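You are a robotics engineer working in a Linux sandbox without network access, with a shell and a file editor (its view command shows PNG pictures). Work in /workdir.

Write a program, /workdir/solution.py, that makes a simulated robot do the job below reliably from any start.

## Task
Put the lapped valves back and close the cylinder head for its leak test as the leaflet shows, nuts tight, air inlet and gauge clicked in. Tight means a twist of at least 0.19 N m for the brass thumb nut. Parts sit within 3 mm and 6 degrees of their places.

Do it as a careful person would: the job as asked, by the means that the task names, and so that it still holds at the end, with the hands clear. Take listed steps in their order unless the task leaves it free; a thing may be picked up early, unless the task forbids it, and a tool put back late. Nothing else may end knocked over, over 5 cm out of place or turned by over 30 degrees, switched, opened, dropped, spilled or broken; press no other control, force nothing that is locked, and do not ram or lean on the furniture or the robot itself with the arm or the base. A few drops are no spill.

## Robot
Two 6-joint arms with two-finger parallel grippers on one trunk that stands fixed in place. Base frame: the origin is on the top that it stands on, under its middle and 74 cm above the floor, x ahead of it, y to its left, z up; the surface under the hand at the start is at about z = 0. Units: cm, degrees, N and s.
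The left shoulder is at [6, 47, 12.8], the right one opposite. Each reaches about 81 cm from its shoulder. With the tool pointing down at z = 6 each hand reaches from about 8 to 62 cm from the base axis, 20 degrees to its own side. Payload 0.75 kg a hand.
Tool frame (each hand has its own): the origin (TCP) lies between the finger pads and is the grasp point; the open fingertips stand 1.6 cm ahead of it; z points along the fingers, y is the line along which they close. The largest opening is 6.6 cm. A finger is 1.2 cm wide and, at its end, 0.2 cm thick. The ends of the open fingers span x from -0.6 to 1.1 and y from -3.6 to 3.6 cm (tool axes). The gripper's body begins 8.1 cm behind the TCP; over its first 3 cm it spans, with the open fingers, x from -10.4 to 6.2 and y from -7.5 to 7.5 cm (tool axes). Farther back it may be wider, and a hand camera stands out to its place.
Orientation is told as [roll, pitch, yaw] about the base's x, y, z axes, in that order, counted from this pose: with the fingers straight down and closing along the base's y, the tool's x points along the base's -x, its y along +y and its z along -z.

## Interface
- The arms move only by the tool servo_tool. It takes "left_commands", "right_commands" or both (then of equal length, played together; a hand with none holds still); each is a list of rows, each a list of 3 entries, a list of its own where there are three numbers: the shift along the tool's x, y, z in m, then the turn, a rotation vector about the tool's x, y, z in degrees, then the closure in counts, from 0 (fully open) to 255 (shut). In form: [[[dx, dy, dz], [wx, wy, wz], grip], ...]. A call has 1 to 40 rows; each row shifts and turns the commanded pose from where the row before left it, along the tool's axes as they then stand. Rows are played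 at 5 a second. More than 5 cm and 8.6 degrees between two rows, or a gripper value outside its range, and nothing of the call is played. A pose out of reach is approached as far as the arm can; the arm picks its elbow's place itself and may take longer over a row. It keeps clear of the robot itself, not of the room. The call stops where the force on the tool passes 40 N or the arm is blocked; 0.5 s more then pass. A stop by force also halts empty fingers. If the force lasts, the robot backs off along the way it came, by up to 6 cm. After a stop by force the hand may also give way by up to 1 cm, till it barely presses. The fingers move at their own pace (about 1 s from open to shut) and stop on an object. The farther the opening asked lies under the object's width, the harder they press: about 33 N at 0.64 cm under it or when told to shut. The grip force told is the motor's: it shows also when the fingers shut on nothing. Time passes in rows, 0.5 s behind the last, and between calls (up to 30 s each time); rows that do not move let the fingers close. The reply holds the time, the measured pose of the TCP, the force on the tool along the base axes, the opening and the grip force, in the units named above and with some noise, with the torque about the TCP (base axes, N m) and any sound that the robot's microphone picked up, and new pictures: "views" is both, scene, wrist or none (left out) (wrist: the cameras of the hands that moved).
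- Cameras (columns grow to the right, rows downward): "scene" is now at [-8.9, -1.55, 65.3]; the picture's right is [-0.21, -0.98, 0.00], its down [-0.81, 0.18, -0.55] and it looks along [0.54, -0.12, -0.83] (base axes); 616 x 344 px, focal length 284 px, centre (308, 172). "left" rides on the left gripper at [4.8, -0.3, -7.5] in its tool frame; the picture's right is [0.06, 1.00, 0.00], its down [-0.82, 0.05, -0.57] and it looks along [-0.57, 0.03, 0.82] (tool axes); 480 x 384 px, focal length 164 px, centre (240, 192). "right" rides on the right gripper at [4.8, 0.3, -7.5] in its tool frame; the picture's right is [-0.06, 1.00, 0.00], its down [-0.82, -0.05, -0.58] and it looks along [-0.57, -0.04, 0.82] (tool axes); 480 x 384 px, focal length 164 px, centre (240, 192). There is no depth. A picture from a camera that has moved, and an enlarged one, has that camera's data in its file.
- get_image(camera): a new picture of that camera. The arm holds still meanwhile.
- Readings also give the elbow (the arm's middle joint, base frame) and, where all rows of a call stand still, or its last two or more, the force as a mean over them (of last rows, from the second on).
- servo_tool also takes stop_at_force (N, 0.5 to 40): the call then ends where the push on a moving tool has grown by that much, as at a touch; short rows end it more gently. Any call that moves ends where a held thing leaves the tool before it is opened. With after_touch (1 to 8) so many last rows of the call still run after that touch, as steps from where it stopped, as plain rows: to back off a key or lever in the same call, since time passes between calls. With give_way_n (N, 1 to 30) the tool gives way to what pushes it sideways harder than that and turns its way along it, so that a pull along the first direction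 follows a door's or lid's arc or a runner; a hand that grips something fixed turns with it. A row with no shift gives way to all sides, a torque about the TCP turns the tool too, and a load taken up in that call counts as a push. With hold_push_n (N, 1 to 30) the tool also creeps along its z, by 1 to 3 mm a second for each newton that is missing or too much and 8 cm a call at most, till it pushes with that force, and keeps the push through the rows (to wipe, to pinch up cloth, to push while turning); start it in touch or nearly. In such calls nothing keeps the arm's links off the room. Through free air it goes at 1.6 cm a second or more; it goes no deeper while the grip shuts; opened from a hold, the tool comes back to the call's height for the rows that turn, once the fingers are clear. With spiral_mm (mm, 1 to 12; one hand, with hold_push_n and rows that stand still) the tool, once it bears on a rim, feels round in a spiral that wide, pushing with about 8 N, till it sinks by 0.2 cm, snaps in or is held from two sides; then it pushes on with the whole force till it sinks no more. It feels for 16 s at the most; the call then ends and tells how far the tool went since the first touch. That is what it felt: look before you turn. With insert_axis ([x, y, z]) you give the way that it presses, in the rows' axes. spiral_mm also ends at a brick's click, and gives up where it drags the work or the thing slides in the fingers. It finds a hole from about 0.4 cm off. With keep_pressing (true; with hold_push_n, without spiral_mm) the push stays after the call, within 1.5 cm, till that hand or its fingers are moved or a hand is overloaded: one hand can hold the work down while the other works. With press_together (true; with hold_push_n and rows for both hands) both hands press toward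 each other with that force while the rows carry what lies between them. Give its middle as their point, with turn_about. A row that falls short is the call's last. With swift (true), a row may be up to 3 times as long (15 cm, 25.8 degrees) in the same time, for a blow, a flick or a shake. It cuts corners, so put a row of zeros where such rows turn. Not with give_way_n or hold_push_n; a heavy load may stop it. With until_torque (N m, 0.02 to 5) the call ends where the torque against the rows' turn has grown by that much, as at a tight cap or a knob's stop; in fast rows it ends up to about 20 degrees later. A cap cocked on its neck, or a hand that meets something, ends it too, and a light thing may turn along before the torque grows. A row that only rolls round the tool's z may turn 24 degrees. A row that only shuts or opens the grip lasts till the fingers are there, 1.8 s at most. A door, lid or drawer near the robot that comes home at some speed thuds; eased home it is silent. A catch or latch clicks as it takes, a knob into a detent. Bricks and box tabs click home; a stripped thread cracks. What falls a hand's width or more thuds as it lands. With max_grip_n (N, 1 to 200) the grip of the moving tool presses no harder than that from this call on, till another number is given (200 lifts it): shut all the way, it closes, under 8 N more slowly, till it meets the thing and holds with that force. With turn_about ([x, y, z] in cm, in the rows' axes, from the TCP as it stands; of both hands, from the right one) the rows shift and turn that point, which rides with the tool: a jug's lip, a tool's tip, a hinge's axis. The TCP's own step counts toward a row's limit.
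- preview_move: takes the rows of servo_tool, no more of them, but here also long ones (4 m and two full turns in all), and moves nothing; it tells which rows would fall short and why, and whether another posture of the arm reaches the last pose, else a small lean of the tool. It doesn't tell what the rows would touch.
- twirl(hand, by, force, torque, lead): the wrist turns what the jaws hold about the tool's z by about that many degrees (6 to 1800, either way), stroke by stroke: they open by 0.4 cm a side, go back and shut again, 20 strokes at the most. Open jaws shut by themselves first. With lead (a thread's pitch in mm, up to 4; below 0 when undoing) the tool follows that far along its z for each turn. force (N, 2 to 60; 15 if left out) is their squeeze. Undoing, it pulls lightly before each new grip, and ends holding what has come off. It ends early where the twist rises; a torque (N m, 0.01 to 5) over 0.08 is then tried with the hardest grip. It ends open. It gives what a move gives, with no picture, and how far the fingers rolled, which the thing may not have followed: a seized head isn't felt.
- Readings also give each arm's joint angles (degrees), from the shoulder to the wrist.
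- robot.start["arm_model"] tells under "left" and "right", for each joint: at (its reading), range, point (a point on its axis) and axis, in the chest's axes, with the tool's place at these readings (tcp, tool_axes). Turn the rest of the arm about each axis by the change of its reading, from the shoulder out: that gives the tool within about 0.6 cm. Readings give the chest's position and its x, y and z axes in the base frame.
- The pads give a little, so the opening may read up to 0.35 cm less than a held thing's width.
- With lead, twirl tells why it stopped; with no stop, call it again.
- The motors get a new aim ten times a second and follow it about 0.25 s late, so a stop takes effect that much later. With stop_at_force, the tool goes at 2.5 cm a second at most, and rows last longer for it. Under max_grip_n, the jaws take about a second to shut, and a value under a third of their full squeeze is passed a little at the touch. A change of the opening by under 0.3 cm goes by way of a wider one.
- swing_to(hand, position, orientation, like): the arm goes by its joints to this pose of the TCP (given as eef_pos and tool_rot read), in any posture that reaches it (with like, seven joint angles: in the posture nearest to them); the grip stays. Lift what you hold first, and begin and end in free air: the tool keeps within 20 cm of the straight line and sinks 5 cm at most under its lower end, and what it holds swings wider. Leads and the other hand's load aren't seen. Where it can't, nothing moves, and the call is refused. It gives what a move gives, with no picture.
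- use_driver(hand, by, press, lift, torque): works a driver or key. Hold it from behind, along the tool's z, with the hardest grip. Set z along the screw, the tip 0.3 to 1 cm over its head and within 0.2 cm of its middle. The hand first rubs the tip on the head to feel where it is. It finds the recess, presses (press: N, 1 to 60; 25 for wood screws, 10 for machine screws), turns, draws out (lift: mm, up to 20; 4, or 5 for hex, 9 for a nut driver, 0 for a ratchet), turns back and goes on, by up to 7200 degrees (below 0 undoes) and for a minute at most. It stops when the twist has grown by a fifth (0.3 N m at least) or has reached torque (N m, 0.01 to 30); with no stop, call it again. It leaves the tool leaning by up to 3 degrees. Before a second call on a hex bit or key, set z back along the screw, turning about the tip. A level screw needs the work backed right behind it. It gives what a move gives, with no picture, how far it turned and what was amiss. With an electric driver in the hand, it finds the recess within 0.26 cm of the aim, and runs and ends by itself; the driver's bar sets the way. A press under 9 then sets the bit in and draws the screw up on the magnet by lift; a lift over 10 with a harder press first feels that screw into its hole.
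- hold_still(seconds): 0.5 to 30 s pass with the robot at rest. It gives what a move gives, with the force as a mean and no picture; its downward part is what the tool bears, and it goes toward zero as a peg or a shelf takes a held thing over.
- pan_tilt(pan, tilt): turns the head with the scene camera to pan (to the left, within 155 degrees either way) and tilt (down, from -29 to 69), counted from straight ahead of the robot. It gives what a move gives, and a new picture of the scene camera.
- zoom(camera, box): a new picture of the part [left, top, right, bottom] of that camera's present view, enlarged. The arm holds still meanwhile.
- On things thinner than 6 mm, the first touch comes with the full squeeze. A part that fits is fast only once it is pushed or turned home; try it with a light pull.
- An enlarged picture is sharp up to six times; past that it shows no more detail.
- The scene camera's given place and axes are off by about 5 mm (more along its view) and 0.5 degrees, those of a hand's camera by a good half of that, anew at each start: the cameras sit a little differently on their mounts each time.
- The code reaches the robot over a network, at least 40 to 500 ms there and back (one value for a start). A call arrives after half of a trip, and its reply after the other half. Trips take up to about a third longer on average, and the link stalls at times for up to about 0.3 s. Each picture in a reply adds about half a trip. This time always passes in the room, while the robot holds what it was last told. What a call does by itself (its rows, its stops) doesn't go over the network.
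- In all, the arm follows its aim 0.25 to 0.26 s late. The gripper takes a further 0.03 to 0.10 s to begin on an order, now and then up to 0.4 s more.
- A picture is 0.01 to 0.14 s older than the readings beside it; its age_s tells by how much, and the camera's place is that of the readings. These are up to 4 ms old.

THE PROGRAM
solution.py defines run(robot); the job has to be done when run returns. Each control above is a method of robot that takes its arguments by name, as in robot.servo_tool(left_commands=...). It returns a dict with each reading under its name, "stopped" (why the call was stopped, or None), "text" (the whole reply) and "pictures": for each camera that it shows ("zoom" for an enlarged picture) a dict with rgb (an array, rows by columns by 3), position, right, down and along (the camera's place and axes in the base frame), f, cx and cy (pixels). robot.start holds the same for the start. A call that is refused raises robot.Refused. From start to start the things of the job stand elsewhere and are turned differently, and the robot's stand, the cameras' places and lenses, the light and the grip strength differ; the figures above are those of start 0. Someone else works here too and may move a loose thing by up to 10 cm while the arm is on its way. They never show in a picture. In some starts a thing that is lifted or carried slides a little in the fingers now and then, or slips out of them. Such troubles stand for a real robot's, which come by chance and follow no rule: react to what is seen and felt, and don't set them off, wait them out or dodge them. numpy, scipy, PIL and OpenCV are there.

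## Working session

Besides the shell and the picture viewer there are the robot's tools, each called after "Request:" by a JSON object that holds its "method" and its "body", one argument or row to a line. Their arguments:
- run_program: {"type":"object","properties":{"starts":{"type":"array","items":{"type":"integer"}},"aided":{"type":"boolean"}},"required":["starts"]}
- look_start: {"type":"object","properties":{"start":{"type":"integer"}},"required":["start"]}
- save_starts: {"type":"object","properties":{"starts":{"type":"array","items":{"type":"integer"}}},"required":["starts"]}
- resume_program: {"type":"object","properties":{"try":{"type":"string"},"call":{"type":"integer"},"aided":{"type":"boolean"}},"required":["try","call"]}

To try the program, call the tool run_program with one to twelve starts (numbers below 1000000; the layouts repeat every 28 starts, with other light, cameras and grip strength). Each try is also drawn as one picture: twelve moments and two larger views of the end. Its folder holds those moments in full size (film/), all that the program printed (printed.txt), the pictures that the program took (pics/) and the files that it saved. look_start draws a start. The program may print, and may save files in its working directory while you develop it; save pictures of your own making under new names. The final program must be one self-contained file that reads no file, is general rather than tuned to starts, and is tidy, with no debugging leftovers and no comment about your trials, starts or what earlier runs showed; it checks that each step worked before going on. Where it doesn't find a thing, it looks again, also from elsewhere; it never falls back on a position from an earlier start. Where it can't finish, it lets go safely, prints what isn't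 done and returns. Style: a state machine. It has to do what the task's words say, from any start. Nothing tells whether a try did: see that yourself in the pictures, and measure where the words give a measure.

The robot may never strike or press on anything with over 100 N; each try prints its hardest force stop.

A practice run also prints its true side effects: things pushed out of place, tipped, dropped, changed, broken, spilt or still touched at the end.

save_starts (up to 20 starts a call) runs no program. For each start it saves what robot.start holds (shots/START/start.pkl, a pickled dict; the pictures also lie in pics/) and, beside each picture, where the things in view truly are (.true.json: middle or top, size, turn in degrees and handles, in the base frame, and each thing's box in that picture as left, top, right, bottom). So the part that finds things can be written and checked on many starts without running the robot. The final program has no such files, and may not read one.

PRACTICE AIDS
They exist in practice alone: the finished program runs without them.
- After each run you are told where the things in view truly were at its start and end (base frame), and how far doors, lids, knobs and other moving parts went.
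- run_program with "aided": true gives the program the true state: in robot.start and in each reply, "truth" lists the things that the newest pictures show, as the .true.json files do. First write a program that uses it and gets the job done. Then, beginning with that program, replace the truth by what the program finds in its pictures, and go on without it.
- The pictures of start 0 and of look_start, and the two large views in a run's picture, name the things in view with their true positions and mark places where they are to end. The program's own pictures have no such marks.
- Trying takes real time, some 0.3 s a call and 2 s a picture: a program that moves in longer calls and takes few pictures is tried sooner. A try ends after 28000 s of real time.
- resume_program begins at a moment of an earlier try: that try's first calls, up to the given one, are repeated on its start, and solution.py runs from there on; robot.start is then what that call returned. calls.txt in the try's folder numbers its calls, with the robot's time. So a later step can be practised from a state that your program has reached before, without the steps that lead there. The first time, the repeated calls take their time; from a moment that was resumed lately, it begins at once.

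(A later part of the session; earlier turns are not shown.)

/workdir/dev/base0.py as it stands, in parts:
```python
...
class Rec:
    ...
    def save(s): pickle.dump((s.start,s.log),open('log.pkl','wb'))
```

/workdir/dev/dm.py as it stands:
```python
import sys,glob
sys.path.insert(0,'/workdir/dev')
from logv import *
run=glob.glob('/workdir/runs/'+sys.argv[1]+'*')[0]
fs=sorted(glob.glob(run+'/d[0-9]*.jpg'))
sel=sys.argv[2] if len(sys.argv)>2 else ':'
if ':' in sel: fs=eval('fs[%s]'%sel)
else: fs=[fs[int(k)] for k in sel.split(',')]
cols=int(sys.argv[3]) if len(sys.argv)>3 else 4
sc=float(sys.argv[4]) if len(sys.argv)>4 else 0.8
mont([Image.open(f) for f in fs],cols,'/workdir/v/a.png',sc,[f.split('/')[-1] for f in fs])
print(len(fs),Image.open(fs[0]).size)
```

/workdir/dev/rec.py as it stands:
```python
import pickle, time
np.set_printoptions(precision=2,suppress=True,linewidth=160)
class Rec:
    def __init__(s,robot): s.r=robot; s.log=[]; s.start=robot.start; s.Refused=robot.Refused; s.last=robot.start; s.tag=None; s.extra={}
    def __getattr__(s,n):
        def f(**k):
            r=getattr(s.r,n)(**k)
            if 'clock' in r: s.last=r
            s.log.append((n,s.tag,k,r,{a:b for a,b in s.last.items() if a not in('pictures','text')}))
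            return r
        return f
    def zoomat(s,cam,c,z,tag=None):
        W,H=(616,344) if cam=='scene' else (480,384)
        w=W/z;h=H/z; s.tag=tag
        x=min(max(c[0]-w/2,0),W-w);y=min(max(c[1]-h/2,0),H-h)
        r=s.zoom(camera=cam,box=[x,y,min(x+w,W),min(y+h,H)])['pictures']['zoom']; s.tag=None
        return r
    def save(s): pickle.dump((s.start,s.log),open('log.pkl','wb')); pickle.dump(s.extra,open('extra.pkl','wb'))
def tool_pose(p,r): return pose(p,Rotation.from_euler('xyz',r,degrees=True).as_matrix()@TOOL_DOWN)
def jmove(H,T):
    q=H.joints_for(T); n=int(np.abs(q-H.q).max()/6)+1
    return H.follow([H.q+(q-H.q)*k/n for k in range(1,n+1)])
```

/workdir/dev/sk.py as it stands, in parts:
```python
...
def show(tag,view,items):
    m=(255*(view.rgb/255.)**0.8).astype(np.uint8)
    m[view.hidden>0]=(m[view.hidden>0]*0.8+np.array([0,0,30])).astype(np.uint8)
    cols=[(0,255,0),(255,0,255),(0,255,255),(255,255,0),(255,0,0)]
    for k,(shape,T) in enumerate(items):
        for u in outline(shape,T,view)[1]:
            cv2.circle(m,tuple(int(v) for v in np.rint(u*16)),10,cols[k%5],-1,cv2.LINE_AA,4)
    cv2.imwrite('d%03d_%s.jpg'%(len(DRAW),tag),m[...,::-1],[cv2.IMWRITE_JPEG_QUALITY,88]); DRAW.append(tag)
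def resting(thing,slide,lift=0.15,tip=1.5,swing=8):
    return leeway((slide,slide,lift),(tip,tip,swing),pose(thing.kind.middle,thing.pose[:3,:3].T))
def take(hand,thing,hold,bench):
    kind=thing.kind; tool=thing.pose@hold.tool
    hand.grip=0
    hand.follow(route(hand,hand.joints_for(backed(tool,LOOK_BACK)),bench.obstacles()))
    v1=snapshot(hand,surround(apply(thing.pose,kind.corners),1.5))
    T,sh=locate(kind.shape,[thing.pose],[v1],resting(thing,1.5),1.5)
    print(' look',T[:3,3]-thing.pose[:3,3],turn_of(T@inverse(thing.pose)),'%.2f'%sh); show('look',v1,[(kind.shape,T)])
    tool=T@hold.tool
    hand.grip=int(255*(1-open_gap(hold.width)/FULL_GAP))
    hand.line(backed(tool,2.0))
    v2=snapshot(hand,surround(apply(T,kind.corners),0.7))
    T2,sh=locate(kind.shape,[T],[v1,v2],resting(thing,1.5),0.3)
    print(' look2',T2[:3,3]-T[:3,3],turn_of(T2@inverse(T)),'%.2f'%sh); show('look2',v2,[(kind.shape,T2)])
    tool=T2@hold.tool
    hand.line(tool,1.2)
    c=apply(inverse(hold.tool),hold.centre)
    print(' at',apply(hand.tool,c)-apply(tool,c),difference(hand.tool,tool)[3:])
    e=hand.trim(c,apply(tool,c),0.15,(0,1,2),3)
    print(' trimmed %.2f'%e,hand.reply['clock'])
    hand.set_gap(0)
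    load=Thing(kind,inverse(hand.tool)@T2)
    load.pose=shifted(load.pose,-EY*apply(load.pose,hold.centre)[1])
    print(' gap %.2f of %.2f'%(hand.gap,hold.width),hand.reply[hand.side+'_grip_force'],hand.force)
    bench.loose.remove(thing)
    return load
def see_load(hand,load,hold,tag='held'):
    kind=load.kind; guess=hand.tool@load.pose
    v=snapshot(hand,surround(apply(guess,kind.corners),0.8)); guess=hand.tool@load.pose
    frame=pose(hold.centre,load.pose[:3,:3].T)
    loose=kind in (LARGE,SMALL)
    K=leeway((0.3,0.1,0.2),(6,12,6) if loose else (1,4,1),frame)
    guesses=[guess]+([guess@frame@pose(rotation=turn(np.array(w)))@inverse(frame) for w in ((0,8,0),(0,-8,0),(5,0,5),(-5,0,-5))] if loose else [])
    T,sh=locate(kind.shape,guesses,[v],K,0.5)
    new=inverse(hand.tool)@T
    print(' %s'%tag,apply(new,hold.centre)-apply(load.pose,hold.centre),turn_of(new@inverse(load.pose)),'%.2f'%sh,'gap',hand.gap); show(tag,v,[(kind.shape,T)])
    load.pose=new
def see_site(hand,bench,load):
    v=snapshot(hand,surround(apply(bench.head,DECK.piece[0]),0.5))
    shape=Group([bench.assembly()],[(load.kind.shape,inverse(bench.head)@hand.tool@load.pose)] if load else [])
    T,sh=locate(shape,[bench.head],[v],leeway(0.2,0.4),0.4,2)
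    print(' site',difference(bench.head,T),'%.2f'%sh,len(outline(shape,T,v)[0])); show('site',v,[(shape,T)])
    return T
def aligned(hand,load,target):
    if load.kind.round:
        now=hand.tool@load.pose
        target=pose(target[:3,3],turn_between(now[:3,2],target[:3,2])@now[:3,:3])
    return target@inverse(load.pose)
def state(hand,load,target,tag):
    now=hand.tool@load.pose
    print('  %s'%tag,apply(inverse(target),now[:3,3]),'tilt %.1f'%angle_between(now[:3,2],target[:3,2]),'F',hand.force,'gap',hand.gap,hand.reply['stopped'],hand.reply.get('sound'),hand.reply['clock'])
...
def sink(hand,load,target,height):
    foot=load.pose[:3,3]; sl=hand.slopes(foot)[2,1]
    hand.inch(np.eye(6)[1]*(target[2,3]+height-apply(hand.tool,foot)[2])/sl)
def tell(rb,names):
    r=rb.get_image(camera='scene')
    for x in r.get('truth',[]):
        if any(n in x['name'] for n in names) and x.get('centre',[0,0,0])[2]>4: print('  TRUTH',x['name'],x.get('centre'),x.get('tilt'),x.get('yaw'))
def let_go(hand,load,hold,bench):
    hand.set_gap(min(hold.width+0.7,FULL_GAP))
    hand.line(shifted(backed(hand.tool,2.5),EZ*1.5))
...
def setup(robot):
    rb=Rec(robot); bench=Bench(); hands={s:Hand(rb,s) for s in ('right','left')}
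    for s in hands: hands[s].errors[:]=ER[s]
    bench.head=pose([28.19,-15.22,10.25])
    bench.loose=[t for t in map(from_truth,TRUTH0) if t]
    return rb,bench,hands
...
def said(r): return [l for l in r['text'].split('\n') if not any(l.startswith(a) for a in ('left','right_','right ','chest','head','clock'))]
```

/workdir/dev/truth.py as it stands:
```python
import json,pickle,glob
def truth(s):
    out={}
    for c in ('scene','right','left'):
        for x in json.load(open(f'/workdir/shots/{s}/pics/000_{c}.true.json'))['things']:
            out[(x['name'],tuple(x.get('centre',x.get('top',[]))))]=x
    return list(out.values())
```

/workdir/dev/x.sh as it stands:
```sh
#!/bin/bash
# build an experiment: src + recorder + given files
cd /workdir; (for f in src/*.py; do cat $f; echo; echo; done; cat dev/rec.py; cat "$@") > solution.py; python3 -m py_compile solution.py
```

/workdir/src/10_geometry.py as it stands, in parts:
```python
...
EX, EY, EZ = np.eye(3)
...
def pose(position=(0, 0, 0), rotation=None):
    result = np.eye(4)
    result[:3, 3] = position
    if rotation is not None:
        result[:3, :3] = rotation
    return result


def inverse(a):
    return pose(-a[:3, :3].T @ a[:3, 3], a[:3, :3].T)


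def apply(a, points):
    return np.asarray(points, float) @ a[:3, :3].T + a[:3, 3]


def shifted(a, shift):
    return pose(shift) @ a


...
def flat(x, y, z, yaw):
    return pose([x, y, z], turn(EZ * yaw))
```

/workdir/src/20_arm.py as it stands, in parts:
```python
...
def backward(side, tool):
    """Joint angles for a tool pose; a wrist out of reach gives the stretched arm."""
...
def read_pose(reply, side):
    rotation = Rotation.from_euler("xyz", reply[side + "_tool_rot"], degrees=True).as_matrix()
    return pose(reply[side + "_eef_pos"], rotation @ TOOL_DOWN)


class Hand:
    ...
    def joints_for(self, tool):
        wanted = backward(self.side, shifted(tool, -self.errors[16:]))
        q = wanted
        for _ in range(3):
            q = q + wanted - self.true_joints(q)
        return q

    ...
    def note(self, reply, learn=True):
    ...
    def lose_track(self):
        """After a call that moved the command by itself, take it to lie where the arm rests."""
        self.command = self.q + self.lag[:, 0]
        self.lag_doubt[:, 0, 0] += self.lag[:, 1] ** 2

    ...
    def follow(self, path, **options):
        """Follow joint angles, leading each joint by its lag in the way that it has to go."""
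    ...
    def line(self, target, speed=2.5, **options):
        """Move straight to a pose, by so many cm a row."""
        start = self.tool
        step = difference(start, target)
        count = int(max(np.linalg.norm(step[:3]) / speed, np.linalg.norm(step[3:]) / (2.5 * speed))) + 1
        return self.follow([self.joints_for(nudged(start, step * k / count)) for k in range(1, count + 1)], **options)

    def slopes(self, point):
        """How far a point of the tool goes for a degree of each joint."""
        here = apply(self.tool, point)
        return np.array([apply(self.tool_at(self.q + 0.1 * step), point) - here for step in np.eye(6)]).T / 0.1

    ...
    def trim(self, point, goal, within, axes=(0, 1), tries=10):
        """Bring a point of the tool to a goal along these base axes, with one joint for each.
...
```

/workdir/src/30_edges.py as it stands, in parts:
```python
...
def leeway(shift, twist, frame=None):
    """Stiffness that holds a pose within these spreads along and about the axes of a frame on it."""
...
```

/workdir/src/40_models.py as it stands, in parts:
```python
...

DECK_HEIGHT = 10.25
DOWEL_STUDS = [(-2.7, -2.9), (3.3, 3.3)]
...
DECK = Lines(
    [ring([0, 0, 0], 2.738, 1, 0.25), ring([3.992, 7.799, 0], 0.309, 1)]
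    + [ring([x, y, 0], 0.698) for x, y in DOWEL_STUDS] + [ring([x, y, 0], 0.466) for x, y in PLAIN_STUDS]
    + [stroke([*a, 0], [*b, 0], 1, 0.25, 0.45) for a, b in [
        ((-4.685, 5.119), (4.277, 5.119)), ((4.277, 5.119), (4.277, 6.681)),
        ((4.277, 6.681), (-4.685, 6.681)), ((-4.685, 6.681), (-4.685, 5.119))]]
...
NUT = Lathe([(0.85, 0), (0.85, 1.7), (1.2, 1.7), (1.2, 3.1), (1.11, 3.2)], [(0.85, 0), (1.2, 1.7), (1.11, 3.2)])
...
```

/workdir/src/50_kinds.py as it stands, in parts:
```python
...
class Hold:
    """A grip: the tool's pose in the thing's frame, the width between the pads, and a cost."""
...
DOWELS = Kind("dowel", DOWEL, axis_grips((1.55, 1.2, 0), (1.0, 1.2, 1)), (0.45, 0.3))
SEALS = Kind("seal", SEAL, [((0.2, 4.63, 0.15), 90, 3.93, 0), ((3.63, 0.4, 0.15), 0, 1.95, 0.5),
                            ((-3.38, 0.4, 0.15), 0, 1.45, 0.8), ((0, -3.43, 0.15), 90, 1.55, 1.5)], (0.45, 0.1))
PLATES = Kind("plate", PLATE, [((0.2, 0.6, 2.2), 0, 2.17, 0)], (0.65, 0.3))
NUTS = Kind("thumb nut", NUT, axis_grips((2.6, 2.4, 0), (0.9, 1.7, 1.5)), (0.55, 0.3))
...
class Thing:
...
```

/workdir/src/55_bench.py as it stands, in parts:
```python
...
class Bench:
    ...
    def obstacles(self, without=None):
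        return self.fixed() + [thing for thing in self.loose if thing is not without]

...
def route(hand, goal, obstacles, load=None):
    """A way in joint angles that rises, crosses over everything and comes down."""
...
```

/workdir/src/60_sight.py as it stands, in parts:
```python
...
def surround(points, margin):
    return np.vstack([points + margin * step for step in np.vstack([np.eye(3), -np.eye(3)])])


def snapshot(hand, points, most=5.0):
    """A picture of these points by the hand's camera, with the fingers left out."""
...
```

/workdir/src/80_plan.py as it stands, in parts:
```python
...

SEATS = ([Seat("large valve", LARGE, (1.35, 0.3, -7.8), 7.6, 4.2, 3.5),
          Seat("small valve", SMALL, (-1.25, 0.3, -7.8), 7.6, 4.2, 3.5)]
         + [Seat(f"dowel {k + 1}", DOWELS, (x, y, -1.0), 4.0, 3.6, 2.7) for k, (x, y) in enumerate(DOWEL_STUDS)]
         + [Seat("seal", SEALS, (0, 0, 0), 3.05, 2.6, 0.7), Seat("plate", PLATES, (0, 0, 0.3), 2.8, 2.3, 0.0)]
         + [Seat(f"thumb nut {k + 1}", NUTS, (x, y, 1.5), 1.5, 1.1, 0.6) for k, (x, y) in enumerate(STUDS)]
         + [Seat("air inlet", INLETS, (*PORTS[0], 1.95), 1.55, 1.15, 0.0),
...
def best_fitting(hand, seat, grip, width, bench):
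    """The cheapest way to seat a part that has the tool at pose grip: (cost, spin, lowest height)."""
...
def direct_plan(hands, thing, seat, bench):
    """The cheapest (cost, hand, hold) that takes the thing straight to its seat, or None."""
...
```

```bash
cd /workdir
python3 - <<'EOF'
p='/workdir/dev/sk.py'; s=open(p).read()
s=s.replace("K=leeway((0.3,0.1,0.2),(6,12,6) if loose else (1,4,1),frame)","K=leeway((0.1,0.1,0.06),(6,12,6) if loose else (1,2,1),frame)")
s=s.replace("def resting(thing,slide,lift=0.15,","def resting(thing,slide,lift=0.08,")
s=s.replace("bench.head=pose([28.19,-15.22,10.25])","bench.head=pose([28.33,-15.22,10.42])\n    for h in hands.values(): h.errors[16:]+=[0.14,0,0.17]")
s+='''
def put2(hand,load,hold,seat,bench,lowest=None,aside=None):
    cost,spin,low=best_fitting(hand,seat,inverse(load.pose),hold.width,bench)
    lowest=low if lowest is None else lowest
    tool=bench.head@seat.pose@flat(0,0,seat.hover+0.6,spin)@inverse(load.pose)
    hand.follow(route(hand,hand.joints_for(tool if aside is None else shifted(tool,aside)),bench.obstacles(),load))
    see_load(hand,load,hold)
    site=see_site(hand,bench,load); target=site@seat.pose
    if aside is not None: hand.line(tool)
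    for off in [(0,0),(0.1,0),(-0.1,0),(0,0.1),(0,-0.1)]:
        hand.line(aligned(hand,load,shifted(target,[*off,seat.hover])))
        foot=load.pose[:3,3]; sl=hand.slopes(foot)[:,1]
        goal=target[:3,3]+[*off,seat.entry]+sl/sl[2]*(apply(hand.tool,foot)[2]-target[2,3]-seat.entry)
        hand.trim(foot,goal,0.045)
        state(hand,load,target,'trim')
        sink(hand,load,target,seat.entry-0.6); state(hand,load,target,'sunk')
        if apply(hand.tool,foot)[2]-target[2,3]<seat.entry-0.4 or seat.kind is NUTS: break
        sink(hand,load,target,apply(hand.tool,foot)[2]-target[2,3]-0.3); state(hand,load,target,'more')
        if apply(hand.tool,foot)[2]-target[2,3]<seat.entry-0.4: break
        hand.line(shifted(hand.tool,EZ*0.9))
        see_load(hand,load,hold)
    return target,lowest
def lower(hand,load,target,h):
    hand.line(aligned(hand,load,shifted(target,EZ*h)),0.5); state(hand,load,target,'down to %.2f'%h)
def look(hand,bench,tag):
    v=snapshot(hand,surround(apply(bench.head,DECK.piece[0]),0.8)); show(tag,v,[])
'''
open(p,'w').write(s)
EOF
cat > dev/e7.py <<'EOF'
def run(robot):
    rb,bench,hands=setup(robot); hand=hands['right']
    DOWELS.best_lean=22; SEALS.depths=(0.45,)
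    try:
        for seat in SEATS[2:6]:
            th=next(t for t in bench.loose if t.kind is seat.kind)
            cost,hand,hold=direct_plan([hand],th,seat,bench); print(seat.name,np.array(hold.style[0]),hold.style[1:],hand.reply['clock'])
            load=take(hand,th,hold,bench)
            aside=None
            if seat.kind is PLATES: aside=(bench.head@inverse(load.pose))[:3,1]*8+EZ*0.5
            target,lowest=put2(hand,load,hold,seat,bench,aside=aside)
            if seat.kind is DOWELS: lowest=1.3
            if seat.kind is PLATES: lower(hand,load,target,1.0)
            lower(hand,load,target,lowest)
            if seat.kind in (SEALS,PLATES): see_load(hand,load,hold,'low')
            let_go(hand,load,hold,bench)
            bench.fitted.append(Thing(seat.kind,seat.pose))
            see_site(hand,bench,None)
        hand.follow(route(hand,np.array([0,-20,90,0,100,0.]),bench.obstacles()))
        tell(rb,['seal','dowel','plate'])
    finally: rb.save()
EOF
dev/x.sh dev/sk.py dev/e7.py
```

```text
(no output)
```

Request:
{"method": "run_program", "body": {
  "starts": [0],
  "aided": true
}}

```text
start 0: the program crashed; ended at 59 s after 46 calls; force stops 0; side effects: lt seal is still touched; picture: runs/015_start0/film.png
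truly, at the start (base frame, cm): large lapped valve middle [8.8, -13.3, 0.7], turned -26.0 degrees; small lapped valve middle [13.6, -4.0, 0.6], turned -72.0 degrees; hollow dowel middle [14.8, -15.7, 1.0], turned 46.0 degrees; hollow dowel middle [31.6, -24.6, 1.0], turned 115.0 degrees; red rubber seal middle [37.5, 8.8, 1.4], turned -70.0 degrees; blue test plate middle [44.9, -36.4, 1.4], turned 127.0 degrees; brass thumb nut middle [7.1, -30.8, 1.6], turned -78.0 degrees; brass thumb nut middle [13.3, -36.4, 1.6], turned 76.0 degrees; brass thumb nut middle [49.3, -14.9, 1.6], turned -113.0 degrees; brass thumb nut middle [39.7, -21.3, 1.6], turned -100.0 degrees; yellow air inlet middle [37.0, -26.7, 2.2], turned 5.0 degrees; pressure gauge middle [19.7, -21.6, 2.5], turned 121.0 degrees; long reflector middle [36.5, 39.4, 1.0], turned -90.0 degrees; nut board middle [27.3, -34.6, 0.9], turned -90.0 degrees; orange indicator bulb middle [30.5, 27.0, 2.9], turned -90.0 degrees; black lamp surround middle [46.5, 46.0, 0.7], turned -90.0 degrees
truly, at the end (base frame, cm): large lapped valve middle [8.8, -13.3, 0.7], turned -26.0 degrees; small lapped valve middle [13.6, -4.0, 0.6], turned -72.0 degrees; red rubber seal middle [37.0, 8.8, 1.4], turned -69.0 degrees; blue test plate middle [44.9, -36.4, 1.4], turned 127.0 degrees; brass thumb nut middle [7.1, -30.8, 1.6], turned -78.0 degrees; brass thumb nut middle [13.3, -36.4, 1.6], turned 76.0 degrees; pressure gauge middle [19.7, -21.6, 2.5], turned 121.0 degrees; seal rest middle [38.0, 8.0, 0.6], turned -69.0 degrees; valve block middle [24.8, 6.5, 1.6], turned -90.0 degrees; push rivet middle [36.2, 22.0, 1.7], turned -90.0 degrees; orange indicator bulb middle [30.5, 22.0, 2.9], turned -90.0 degrees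; clear stop bulb middle [25.0, 22.0, 3.1], turned -90.0 degrees; bulb board middle [30.3, 24.5, 1.0], turned -90.0 degrees; push rivet middle [36.2, 27.0, 1.7], turned -90.0 degrees; orange indicator bulb middle [30.5, 27.0, 2.9], turned -90.0 degrees; clear stop bulb middle [25.0, 27.0, 3.1], turned -90.0 degrees
dowel 1 [0.   0.   1.55] (np.float64(15.0), 0.45) 0.0
 look [ 0.06 -0.04 -0.07] [ 0.01 -0.03  0.  ] 0.68
 look2 [ 0.    0.01 -0.  ] [-0.28 -0.28 -0.  ] 0.55
 at [-0.14 -0.13  0.  ] [ 0.1   0.03 -0.06]
 trimmed 0.10 10.7
 gap 1.06 of 1.20 32.9 [ 1.7 11.4 -0.6]
 held [ 0.08 -0.01  0.04] [ 0.4  -0.08  0.11] 0.45 gap 1.06
 site [ 0.01 -0.01 -0.01  0.03 -0.04 -0.  ] 0.92 61
  trim [-0.03  0.    3.88] tilt 0.4 F [2.1 2.5 3.6] gap 1.06 None None 20.2
  sunk [ 0.02 -0.04  3.12] tilt 1.4 F [-0.3  0.   1.9] gap 1.06 None None 21.1
  down to 1.30 [ 0.01 -0.02  1.43] tilt 0.4 F [ 6.9 11.2  0.9] gap 1.06 None None 22.4
 site [ 0.    0.   -0.01  0.01 -0.02  0.02] 0.65 246
dowel 2 [0.   0.   1.55] (np.float64(15.0), 0.45) 24.4
 look [ 0.15 -0.04 -0.07] [ 0.63 -0.14  0.  ] 0.86
 look2 [ 0.   -0.06 -0.01] [-0.57 -0.01 -0.  ] 0.54
 at [-0.08 -0.19  0.06] [ 0.07 -0.27  0.06]
 trimmed 0.14 35.8
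 gap 1.06 of 1.20 33.1 [ 5.1  2.4 -0.6]
 held [ 0.05 -0.01 -0.03] [-0.44  0.08 -0.12] 0.41 gap 1.06
 site [ 0.02  0.   -0.02 -0.04 -0.06 -0.  ] 0.63 358
  trim [-0.01 -0.01  3.87] tilt 0.6 F [5.3 7.8 5.4] gap 1.06 None None 45.9
  sunk [0.01 0.04 2.6 ] tilt 1.7 F [1.7 2.5 4.4] gap 1.06 None None 46.7
  down to 1.30 [0.   0.   0.89] tilt 0.4 F [12.1 17.4  1.4] gap 1.06 None None 47.9
 site [-0.01  0.01 -0.03 -0.01 -0.08 -0.02] 0.58 494
seal [-3.38  0.4   0.15] (np.float64(-15.0), 0.45) 49.9
 look [0.04 0.08 0.11] [ 0.28 -0.3   0.15] 0.92
 look2 [ 0.01 -0.   -0.  ] [ 0.03 -0.15 -0.  ] 0.74
 at [ 0.08 -0.26  0.05] [ 0.1  -0.09 -0.09]
 trimmed 0.64 57.7
 gap 1.48 of 1.45 33.0 [15.6 24.5  0. ]
Traceback (most recent call last):
  File "solution.py", line 1315, in run
    target,lowest=put2(hand,load,hold,seat,bench,aside=aside)
                  ~~~~^^^^^^^^^^^^^^^^^^^^^^^^^^^^^^^^^^^^^^^
  File "solution.py", line 1281, in put2
    cost,spin,low=best_fitting(hand,seat,inverse(load.pose),hold.width,bench)
    ^^^^^^^^^^^^^
TypeError: cannot unpack non-iterable NoneType object
```

```bash
cd /workdir; cat runs/015*/printed.txt | head -30 | cut -c1-420; python3 dev/dm.py 015 : 5 0.65
```

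```text
dowel 1 [0.   0.   1.55] (np.float64(15.0), 0.45) 0.0
 look [ 0.06 -0.04 -0.07] [ 0.01 -0.03  0.  ] 0.68
 look2 [ 0.    0.01 -0.  ] [-0.28 -0.28 -0.  ] 0.55
 at [-0.14 -0.13  0.  ] [ 0.1   0.03 -0.06]
 trimmed 0.10 10.7
 gap 1.06 of 1.20 32.9 [ 1.7 11.4 -0.6]
 held [ 0.08 -0.01  0.04] [ 0.4  -0.08  0.11] 0.45 gap 1.06
 site [ 0.01 -0.01 -0.01  0.03 -0.04 -0.  ] 0.92 61
  trim [-0.03  0.    3.88] tilt 0.4 F [2.1 2.5 3.6] gap 1.06 None None 20.2
  sunk [ 0.02 -0.04  3.12] tilt 1.4 F [-0.3  0.   1.9] gap 1.06 None None 21.1
  down to 1.30 [ 0.01 -0.02  1.43] tilt 0.4 F [ 6.9 11.2  0.9] gap 1.06 None None 22.4
 site [ 0.    0.   -0.01  0.01 -0.02  0.02] 0.65 246
dowel 2 [0.   0.   1.55] (np.float64(15.0), 0.45) 24.4
 look [ 0.15 -0.04 -0.07] [ 0.63 -0.14  0.  ] 0.86
 look2 [ 0.   -0.06 -0.01] [-0.57 -0.01 -0.  ] 0.54
 at [-0.08 -0.19  0.06] [ 0.07 -0.27  0.06]
 trimmed 0.14 35.8
 gap 1.06 of 1.20 33.1 [ 5.1  2.4 -0.6]
 held [ 0.05 -0.01 -0.03] [-0.44  0.08 -0.12] 0.41 gap 1.06
 site [ 0.02  0.   -0.02 -0.04 -0.06 -0.  ] 0.63 358
  trim [-0.01 -0.01  3.87] tilt 0.6 F [5.3 7.8 5.4] gap 1.06 None None 45.9
  sunk [0.01 0.04 2.6 ] tilt 1.7 F [1.7 2.5 4.4] gap 1.06 None None 46.7
  down to 1.30 [0.   0.   0.89] tilt 0.4 F [12.1 17.4  1.4] gap 1.06 None None 47.9
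 site [-0.01  0.01 -0.03 -0.01 -0.08 -0.02] 0.58 494
seal [-3.38  0.4   0.15] (np.float64(-15.0), 0.45) 49.9
 look [0.04 0.08 0.11] [ 0.28 -0.3   0.15] 0.92
 look2 [ 0.01 -0.   -0.  ] [ 0.03 -0.15 -0.  ] 0.74
 at [ 0.08 -0.26  0.05] [ 0.1  -0.09 -0.09]
 trimmed 0.64 57.7
 gap 1.48 of 1.45 33.0 [15.6 24.5  0. ]
12 (480, 384)
```

View /workdir/v/a.png

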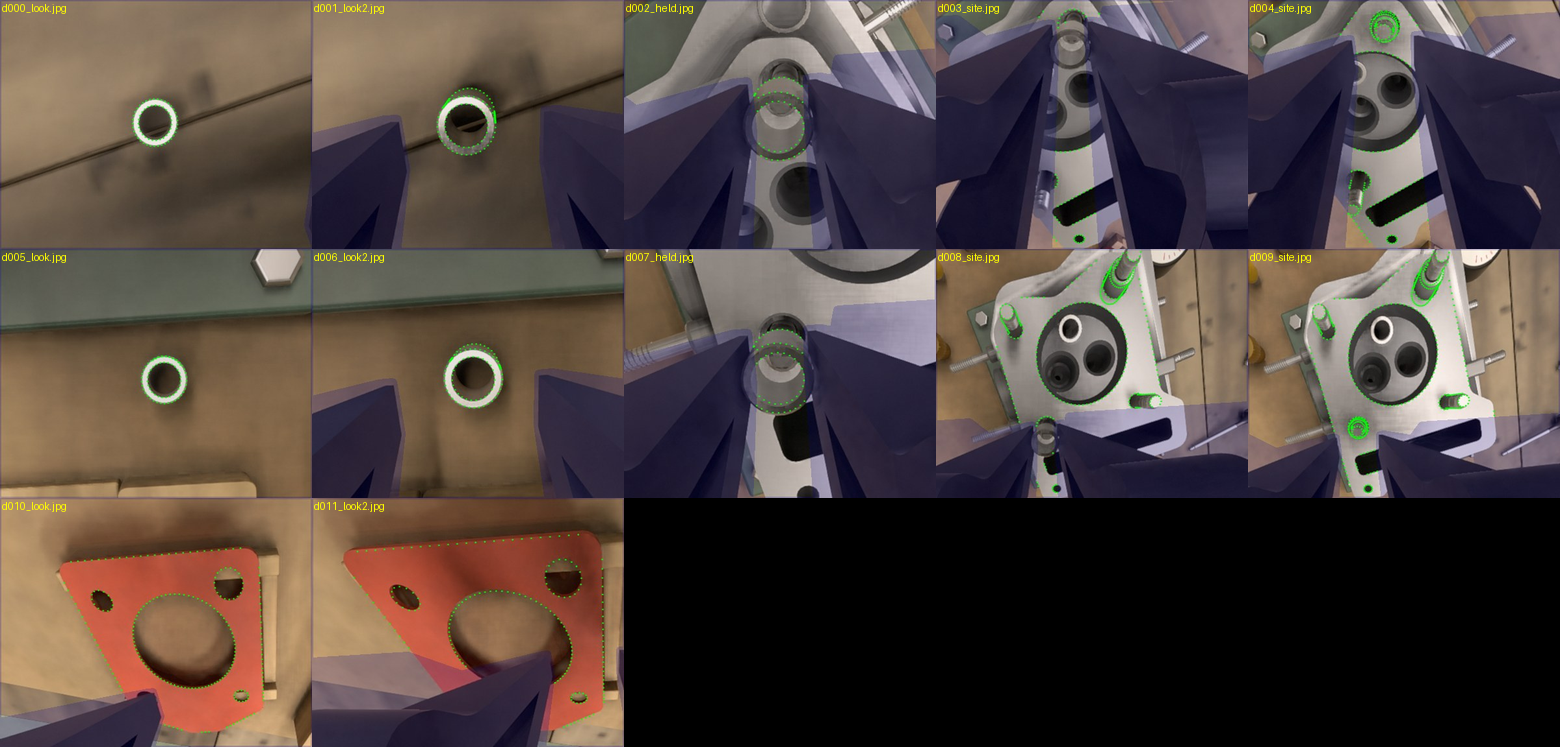

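```bash
cd /workdir/dev; cat > m9.py <<'EOF'
from lib import *
st,log=load(sys.argv[1]); a,b=int(sys.argv[2]),int(sys.argv[3])
side=sys.argv[4] if len(sys.argv)>4 else 'right'
for i,(n,t,k,r,l) in list(enumerate(log))[a:b]:
    if 'clock' not in r: print(i,n); continue
    q=backward(side,read_pose(r,side)); rows=k.get(side+'_commands')
    s=np.array([r_[0] for r_ in rows]).sum(0)*100 if rows else None
    print(i,n,len(rows or []),s,'q',q,'p',np.array(r[side+'_eef_pos']),'F',np.array(r[side+'_force']),r['stopped'],r['clock'])
EOF
python3 m9.py 015_start0 36 46
```

```text
36 zoom
37 servo_tool 11 [-15.77  -2.35   6.89] q [ 57.17  50.5   38.15  10.2   84.19 -50.25] p [35.27  4.85  8.45] F [3.3 4.2 3.6] None 53.0
38 zoom
39 servo_tool 2 [ 0.06 -0.07  5.07] q [ 57.87  53.92  40.22  10.37  78.98 -51.04] p [34.98  5.79  3.94] F [0.8 2.  4.3] None 54.2
40 zoom
41 servo_tool 2 [0.1  0.24 1.96] q [ 58.2   54.4   42.82  10.47  75.75 -51.29] p [34.7   5.96  2.11] F [1.5 2.3 4.8] None 55.4
42 servo_tool 1 [-0.27  0.    0.04] q [ 58.29  54.82  42.7   10.39  75.65 -51.33] p [34.64  5.99  1.73] F [ -6.  -11.8   3.1] None 56.2
43 servo_tool 1 [-0.62 -0.14 -1.23] q [ 58.4   54.53  43.34  10.45  74.41 -51.5 ] p [34.65  6.24  1.74] F [13.7 19.6 -1.7] None 56.9
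44 servo_tool 1 [-0.04  0.05 -0.31] q [ 58.73  54.48  43.79  10.42  74.43 -51.53] p [34.26  6.24  1.53] F [ 8.8 14.7 -4.6] None 57.7
45 servo_tool 1 [0. 0. 0.] q [ 58.75  54.12  44.35  10.57  74.24 -51.59] p [34.15  6.19  1.61] F [15.6 24.5  0. ] None 58.9
```

```bash
cd /workdir; cat runs/015_start0/calls.txt | sed -n 30,42p; python3 - <<'EOF'
p='/workdir/dev/sk.py'; s=open(p).read()
s=s.replace("    e=hand.trim(c,apply(tool,c),0.15,(0,1,2),3)\n    print(' trimmed %.2f'%e,hand.reply['clock'])\n","")
s=s.replace("    rb=Rec(robot); bench=Bench(); hands=","    rb=Rec(robot); bench=Bench()\n    if 'right' not in rb.start.get('pictures',{}): rb.start=dict(rb.start,pictures={s:rb.get_image(camera=s)['pictures'][s] for s in ('right',)})\n    hands=")
s+='''
def done(bench,seats):
    for seat in seats:
        bench.loose.remove(next(t for t in bench.loose if t.kind is seat.kind)); bench.fitted.append(Thing(seat.kind,seat.pose))
def rehome(hand):
    hand.lose_track(); hand.follow([hand.q+np.array([2,-3,-2,2,2,2.])]); hand.follow([hand.q-np.array([1,-1,-1,1,1,1.])]); hand.follow([hand.q+np.array([1,-1,-1,1,1,1.])])
'''
open(p,'w').write(s)
p='/workdir/dev/e7.py'; s=open(p).read()
s=s.replace("        for seat in SEATS[2:6]:","        done(bench,SEATS[2:4]); rehome(hand)\n        for seat in SEATS[4:6]:")
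open(p,'w').write(s)
EOF
dev/x.sh dev/sk.py dev/e7.py
```

```text
30 44.7 s zoom
31 44.9 s zoom
32 45.9 s servo_tool
33 46.7 s servo_tool
34 47.9 s servo_tool
35 48.9 s servo_tool
36 49.9 s servo_tool
37 49.9 s zoom
38 53.0 s servo_tool
39 53.1 s zoom
40 54.2 s servo_tool
41 54.3 s zoom
42 55.4 s servo_tool
```

Request:
{"method": "resume_program", "body": {
  "try": "015_start0",
  "call": 36,
  "aided": true
}}

```text
start 0: the program crashed; ended at 60 s after 10 calls; force stops 0; side effects: lt seal is still touched; picture: runs/016_start0/film.png
truly, at the start (base frame, cm): large lapped valve middle [8.8, -13.3, 0.7], turned -26.0 degrees; small lapped valve middle [13.6, -4.0, 0.6], turned -72.0 degrees; hollow dowel middle [14.8, -15.7, 1.0], turned 46.0 degrees; hollow dowel middle [31.6, -24.6, 1.0], turned 115.0 degrees; red rubber seal middle [37.5, 8.8, 1.4], turned -70.0 degrees; blue test plate middle [44.9, -36.4, 1.4], turned 127.0 degrees; brass thumb nut middle [7.1, -30.8, 1.6], turned -78.0 degrees; brass thumb nut middle [13.3, -36.4, 1.6], turned 76.0 degrees; brass thumb nut middle [49.3, -14.9, 1.6], turned -113.0 degrees; brass thumb nut middle [39.7, -21.3, 1.6], turned -100.0 degrees; yellow air inlet middle [37.0, -26.7, 2.2], turned 5.0 degrees; pressure gauge middle [19.7, -21.6, 2.5], turned 121.0 degrees; long reflector middle [36.5, 39.4, 1.0], turned -90.0 degrees; nut board middle [27.3, -34.6, 0.9], turned -90.0 degrees; orange indicator bulb middle [30.5, 27.0, 2.9], turned -90.0 degrees; black lamp surround middle [46.5, 46.0, 0.7], turned -90.0 degrees
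truly, at the end (base frame, cm): large lapped valve middle [8.8, -13.3, 0.7], turned -26.0 degrees; small lapped valve middle [13.6, -4.0, 0.6], turned -72.0 degrees; red rubber seal middle [37.4, 8.9, 1.4], turned -69.0 degrees; blue test plate middle [44.9, -36.4, 1.4], turned 127.0 degrees; brass thumb nut middle [7.1, -30.8, 1.6], turned -78.0 degrees; brass thumb nut middle [13.3, -36.4, 1.6], turned 76.0 degrees; pressure gauge middle [19.7, -21.6, 2.5], turned 121.0 degrees; seal rest middle [37.6, 7.8, 0.6], turned -70.0 degrees; valve block middle [24.8, 6.5, 1.6], turned -90.0 degrees; push rivet middle [36.2, 22.0, 1.7], turned -90.0 degrees; orange indicator bulb middle [30.5, 22.0, 2.9], turned -90.0 degrees; clear stop bulb middle [25.0, 22.0, 3.1], turned -90.0 degrees; bulb board middle [30.3, 24.5, 1.0], turned -90.0 degrees; push rivet middle [36.2, 27.0, 1.7], turned -90.0 degrees; orange indicator bulb middle [30.5, 27.0, 2.9], turned -90.0 degrees; clear stop bulb middle [25.0, 27.0, 3.1], turned -90.0 degrees
seal [-3.38  0.4   0.15] (np.float64(-15.0), 0.45) 53.1
 look [0.06 0.03 0.1 ] [ 0.22 -0.3   0.07] 0.92
 look2 [ 0.01 -0.01  0.04] [-0.37  0.11  0.03] 0.82
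 at [ 0.01  0.04 -0.14] [-0.19  0.16  0.36]
 gap 1.43 of 1.45 33.4 [ -7.4 -11.4   2. ]
Traceback (most recent call last):
  File "solution.py", line 1322, in run
    target,lowest=put2(hand,load,hold,seat,bench,aside=aside)
                  ~~~~^^^^^^^^^^^^^^^^^^^^^^^^^^^^^^^^^^^^^^^
  File "solution.py", line 1281, in put2
    cost,spin,low=best_fitting(hand,seat,inverse(load.pose),hold.width,bench)
    ^^^^^^^^^^^^^
TypeError: cannot unpack non-iterable NoneType object
```

```bash
cd /workdir; ls runs | tail -2; python3 dev/dm.py 016 : 4 0.8
```

```text
015_start0
016_start0
2 (480, 384)
```

View /workdir/v/a.png

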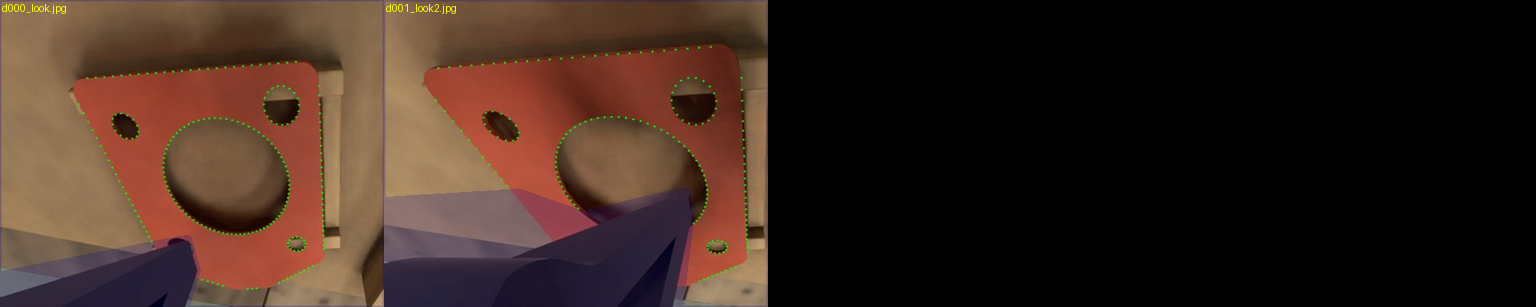

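```bash
cd /workdir; sed -i 's/    DOWELS.best_lean=22; SEALS.depths=(0.45,)/    DOWELS.best_lean=22; SEALS.depths=(0.45,); SEATS[4].enough=1.2/' dev/e7.py; sed -i 's/            if seat.kind is DOWELS: lowest=1.3/            if seat.kind is SEALS: lowest=0.6/' dev/e7.py; dev/x.sh dev/sk.py dev/e7.py
```

```text
(no output)
```

Request:
{"method": "resume_program", "body": {
  "try": "015_start0",
  "call": 36,
  "aided": true
}}

```text
start 0: the program ran to its end; ended at 109 s after 50 calls; force stops 0; side effects: none; picture: runs/017_start0/film.png
truly, at the start (base frame, cm): large lapped valve middle [8.8, -13.3, 0.7], turned -26.0 degrees; small lapped valve middle [13.6, -4.0, 0.6], turned -72.0 degrees; hollow dowel middle [14.8, -15.7, 1.0], turned 46.0 degrees; hollow dowel middle [31.6, -24.6, 1.0], turned 115.0 degrees; red rubber seal middle [37.5, 8.8, 1.4], turned -70.0 degrees; blue test plate middle [44.9, -36.4, 1.4], turned 127.0 degrees; brass thumb nut middle [7.1, -30.8, 1.6], turned -78.0 degrees; brass thumb nut middle [13.3, -36.4, 1.6], turned 76.0 degrees; brass thumb nut middle [49.3, -14.9, 1.6], turned -113.0 degrees; brass thumb nut middle [39.7, -21.3, 1.6], turned -100.0 degrees; yellow air inlet middle [37.0, -26.7, 2.2], turned 5.0 degrees; pressure gauge middle [19.7, -21.6, 2.5], turned 121.0 degrees; long reflector middle [36.5, 39.4, 1.0], turned -90.0 degrees; nut board middle [27.3, -34.6, 0.9], turned -90.0 degrees; orange indicator bulb middle [30.5, 27.0, 2.9], turned -90.0 degrees; black lamp surround middle [46.5, 46.0, 0.7], turned -90.0 degrees
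truly, at the end (base frame, cm): large lapped valve middle [8.8, -13.3, 0.7], turned -26.0 degrees; small lapped valve middle [13.6, -4.0, 0.6], turned -72.0 degrees; hollow dowel middle [25.6, -18.1, 10.5], turned -60.0 degrees; red rubber seal middle [28.5, -14.1, 10.4], turned -90.0 degrees; blue test plate middle [28.5, -14.1, 11.9], turned -90.0 degrees; brass thumb nut middle [7.1, -30.8, 1.6], turned -78.0 degrees; brass thumb nut middle [13.3, -36.4, 1.6], turned 76.0 degrees; brass thumb nut middle [49.3, -14.9, 1.6], turned -113.0 degrees; brass thumb nut middle [39.7, -21.3, 1.6], turned -100.0 degrees; yellow air inlet middle [37.0, -26.7, 2.2], turned 5.0 degrees; pressure gauge middle [19.7, -21.6, 2.5], turned 121.0 degrees; white roller middle [32.3, -48.6, 1.6], turned -180.0 degrees; long reflector middle [36.5, 39.4, 1.0], turned -90.0 degrees; white roller middle [32.3, -53.0, 1.6], turned -180.0 degrees; worn brown roller middle [41.3, -48.6, 1.6], turned -180.0 degrees; new blue roller middle [23.3, -48.6, 1.6], turned -180.0 degrees
seal [-3.38  0.4   0.15] (np.float64(-15.0), 0.45) 53.1
 look [0.06 0.04 0.11] [ 0.26 -0.35  0.06] 0.92
 look2 [ 0.    0.01 -0.02] [0.23 0.07 0.01] 0.77
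 at [-0.1  -0.15 -0.22] [ 0.23 -0.32 -0.  ]
 gap 1.37 of 1.45 33.4 [-12.  -18.7   1.2]
 held [-0.04 -0.03 -0.01] [-0.11  0.01 -1.42] 0.58 gap 1.37
 site [ 0.03 -0.   -0.03 -0.01 -0.07  0.08] 0.56 155
  trim [0.01 0.04 2.4 ] tilt 0.2 F [1.8 3.1 4.1] gap 1.37 None None 68.7
  sunk [0.03 0.05 2.12] tilt 0.3 F [-0.9 -1.5  0.6] gap 1.37 None None 69.5
  down to 0.60 [0.11 0.01 0.89] tilt 0.3 F [0.8 0.4 9. ] gap 1.36 None None 70.8
 low [ 0.01  0.03 -0.05] [ 0.78 -0.79 -1.08] 0.49 gap 1.36
 site [-0.07 -0.07 -0.01  0.1   0.01 -0.  ] 0.49 371
plate [0.2 0.6 2.2] (np.float64(0.0), 0.65) 73.0
 look [0.09 0.06 0.24] [ 0.23 -0.12 -0.35] 0.76
 look2 [ 0.01 -0.01  0.07] [-0.4  -0.07 -0.15] 0.79
 at [ 0.    0.01 -0.17] [-0.09 -0.08 -0.33]
 gap 2.19 of 2.17 32.5 [2.4 0.6 7. ]
 held [-0.04 -0.    0.01] [-0.3   0.15  0.07] 0.74 gap 2.19
 site [-0.07 -0.07 -0.03 -0.01 -0.   -0.04] 0.56 128
  trim [-0.04  0.01  2.68] tilt 0.3 F [ 5.5  8.5 -3.7] gap 2.19 None None 100.0
  sunk [0.05 0.07 1.81] tilt 0.8 F [-2.3 -4.4 -1.3] gap 2.19 None None 100.8
  down to 1.00 [0.01 0.04 1.16] tilt 0.1 F [10.8 14.4 -2.3] gap 2.19 None None 101.8
  down to 0.00 [0.07 0.03 0.15] tilt 0.2 F [1.4 3.1 2.7] gap 2.19 None None 102.9
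 low [-0.   -0.01  0.02] [-0.09 -0.3   0.14] 0.71 gap 2.19
 site [-0.07 -0.05 -0.06 -0.07 -0.07 -0.07] 0.54 342
  TRUTH hollow dowel [25.6, -18.1, 10.5] 0 -60.0
  TRUTH hollow dowel [31.6, -11.9, 10.5] 0 -89.0
  TRUTH red rubber seal [28.5, -14.1, 10.4] 0 -90.0
  TRUTH blue test plate [28.5, -14.1, 11.9] 0 -90.0
```

```bash
cd /workdir; python3 dev/dm.py 017 2: 4 0.8
```

```text
10 (480, 384)
```

View /workdir/v/a.png

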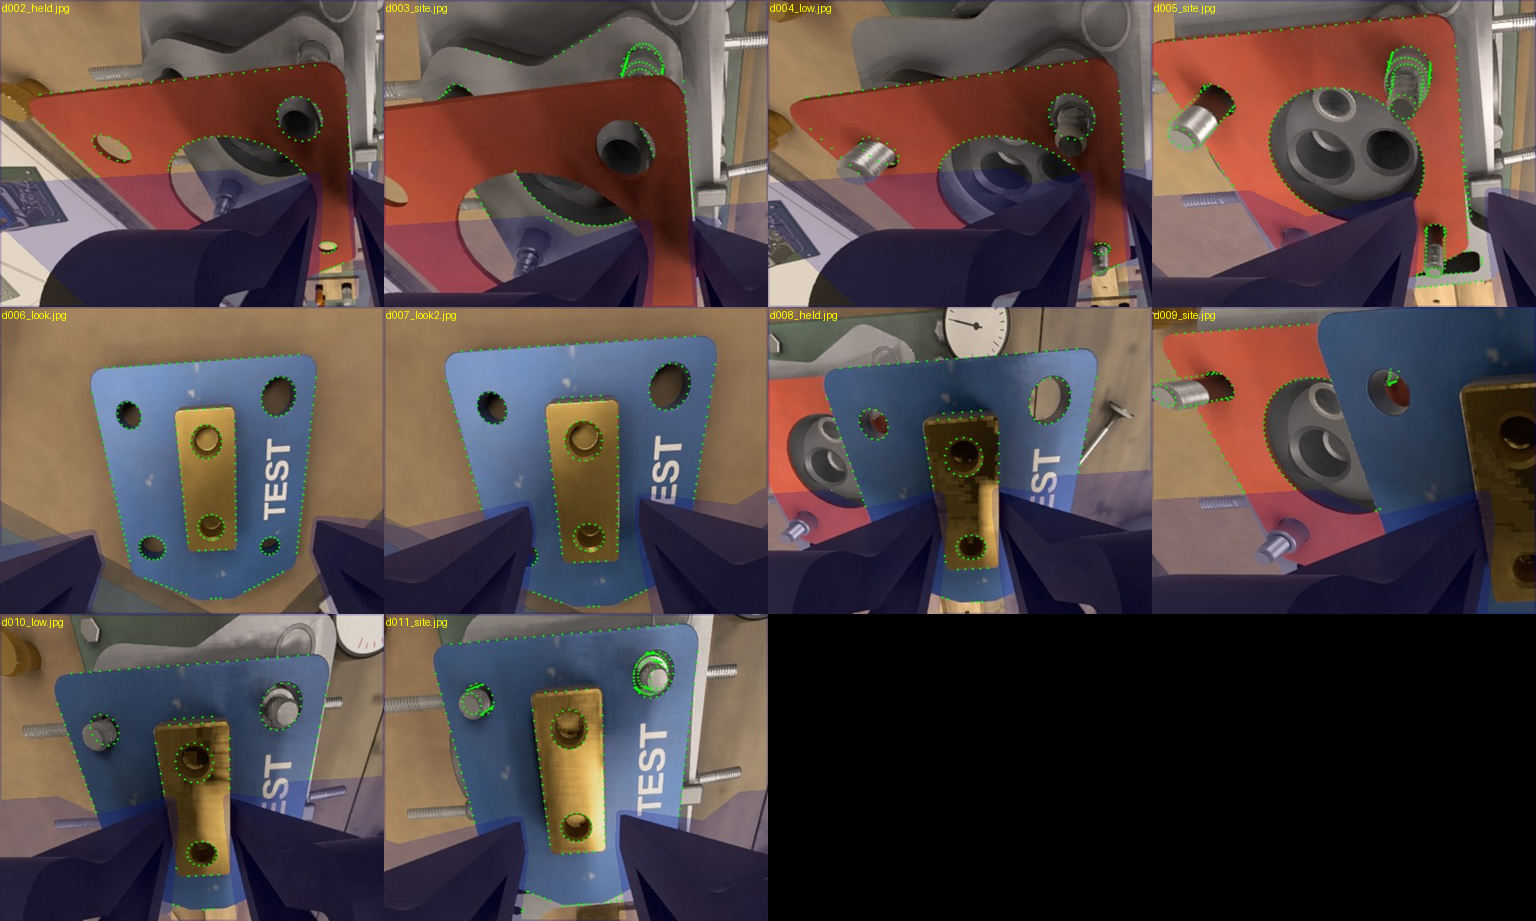

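```bash
cd /workdir
sed -i 's/^DECK_HEIGHT = 10.25/DECK_HEIGHT = 10.2/' src/40_models.py
sed -i 's/(1.35, 0.3, -7.8), 7.6, 4.2, 3.5/(1.35, 0.3, -7.6), 7.4, 4.0, 3.3/; s/(-1.25, 0.3, -7.8), 7.6, 4.2, 3.5/(-1.25, 0.3, -7.6), 7.4, 4.0, 3.3/; s/(x, y, -1.0), 4.0, 3.6, 2.7/(x, y, -0.7), 3.7, 3.3, 2.4/' src/80_plan.py
sed -i 's/pose(\[28.33,-15.22,10.42\])/pose([28.3,-15.22,10.2])/; s/+=\[0.14,0,0.17\]/+=[0.11,0,-0.05]/' dev/sk.py
tail -3 runs/017_start0/calls.txt
cat > dev/e8.py <<'EOF'
def run(robot):
    rb,bench,hands=setup(robot); hand=hands['right']
    global PAD_MIDDLE
    PAD_MIDDLE=0.05
    try:
        done(bench,SEATS[2:6]); rehome(hand)
        for seat in SEATS[6:7]:
            th=next(t for t in bench.loose if t.kind is seat.kind)
            hold=Hold(np.array([0,0,2.6]),180,0,0.55,2.4,0)
            load=take(hand,th,hold,bench); print(load.pose)
            target,lowest=put2(hand,load,hold,seat,bench)
            see_load(hand,load,hold,'low')
            for k in range(6):
                r=rb.twirl(hand='right',by=360,force=15,torque=0.25,lead=1.25)
                hand.note(r,False); hand.lose_track(); state(hand,load,target,'twirl'); print('   ',said(r),hand.q)
                v=snapshot(hand,surround(apply(target,NUTS.corners),1.0)); show('nut',v,[(NUT,target)])
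                tell(rb,['nut'])
                if r['stopped'] and 'twist' in r['stopped']: break
    finally: rb.save()
EOF
dev/x.sh dev/sk.py dev/e8.py
```

```text
84 105.1 s zoom
85 108.6 s servo_tool
86 108.7 s get_image
```

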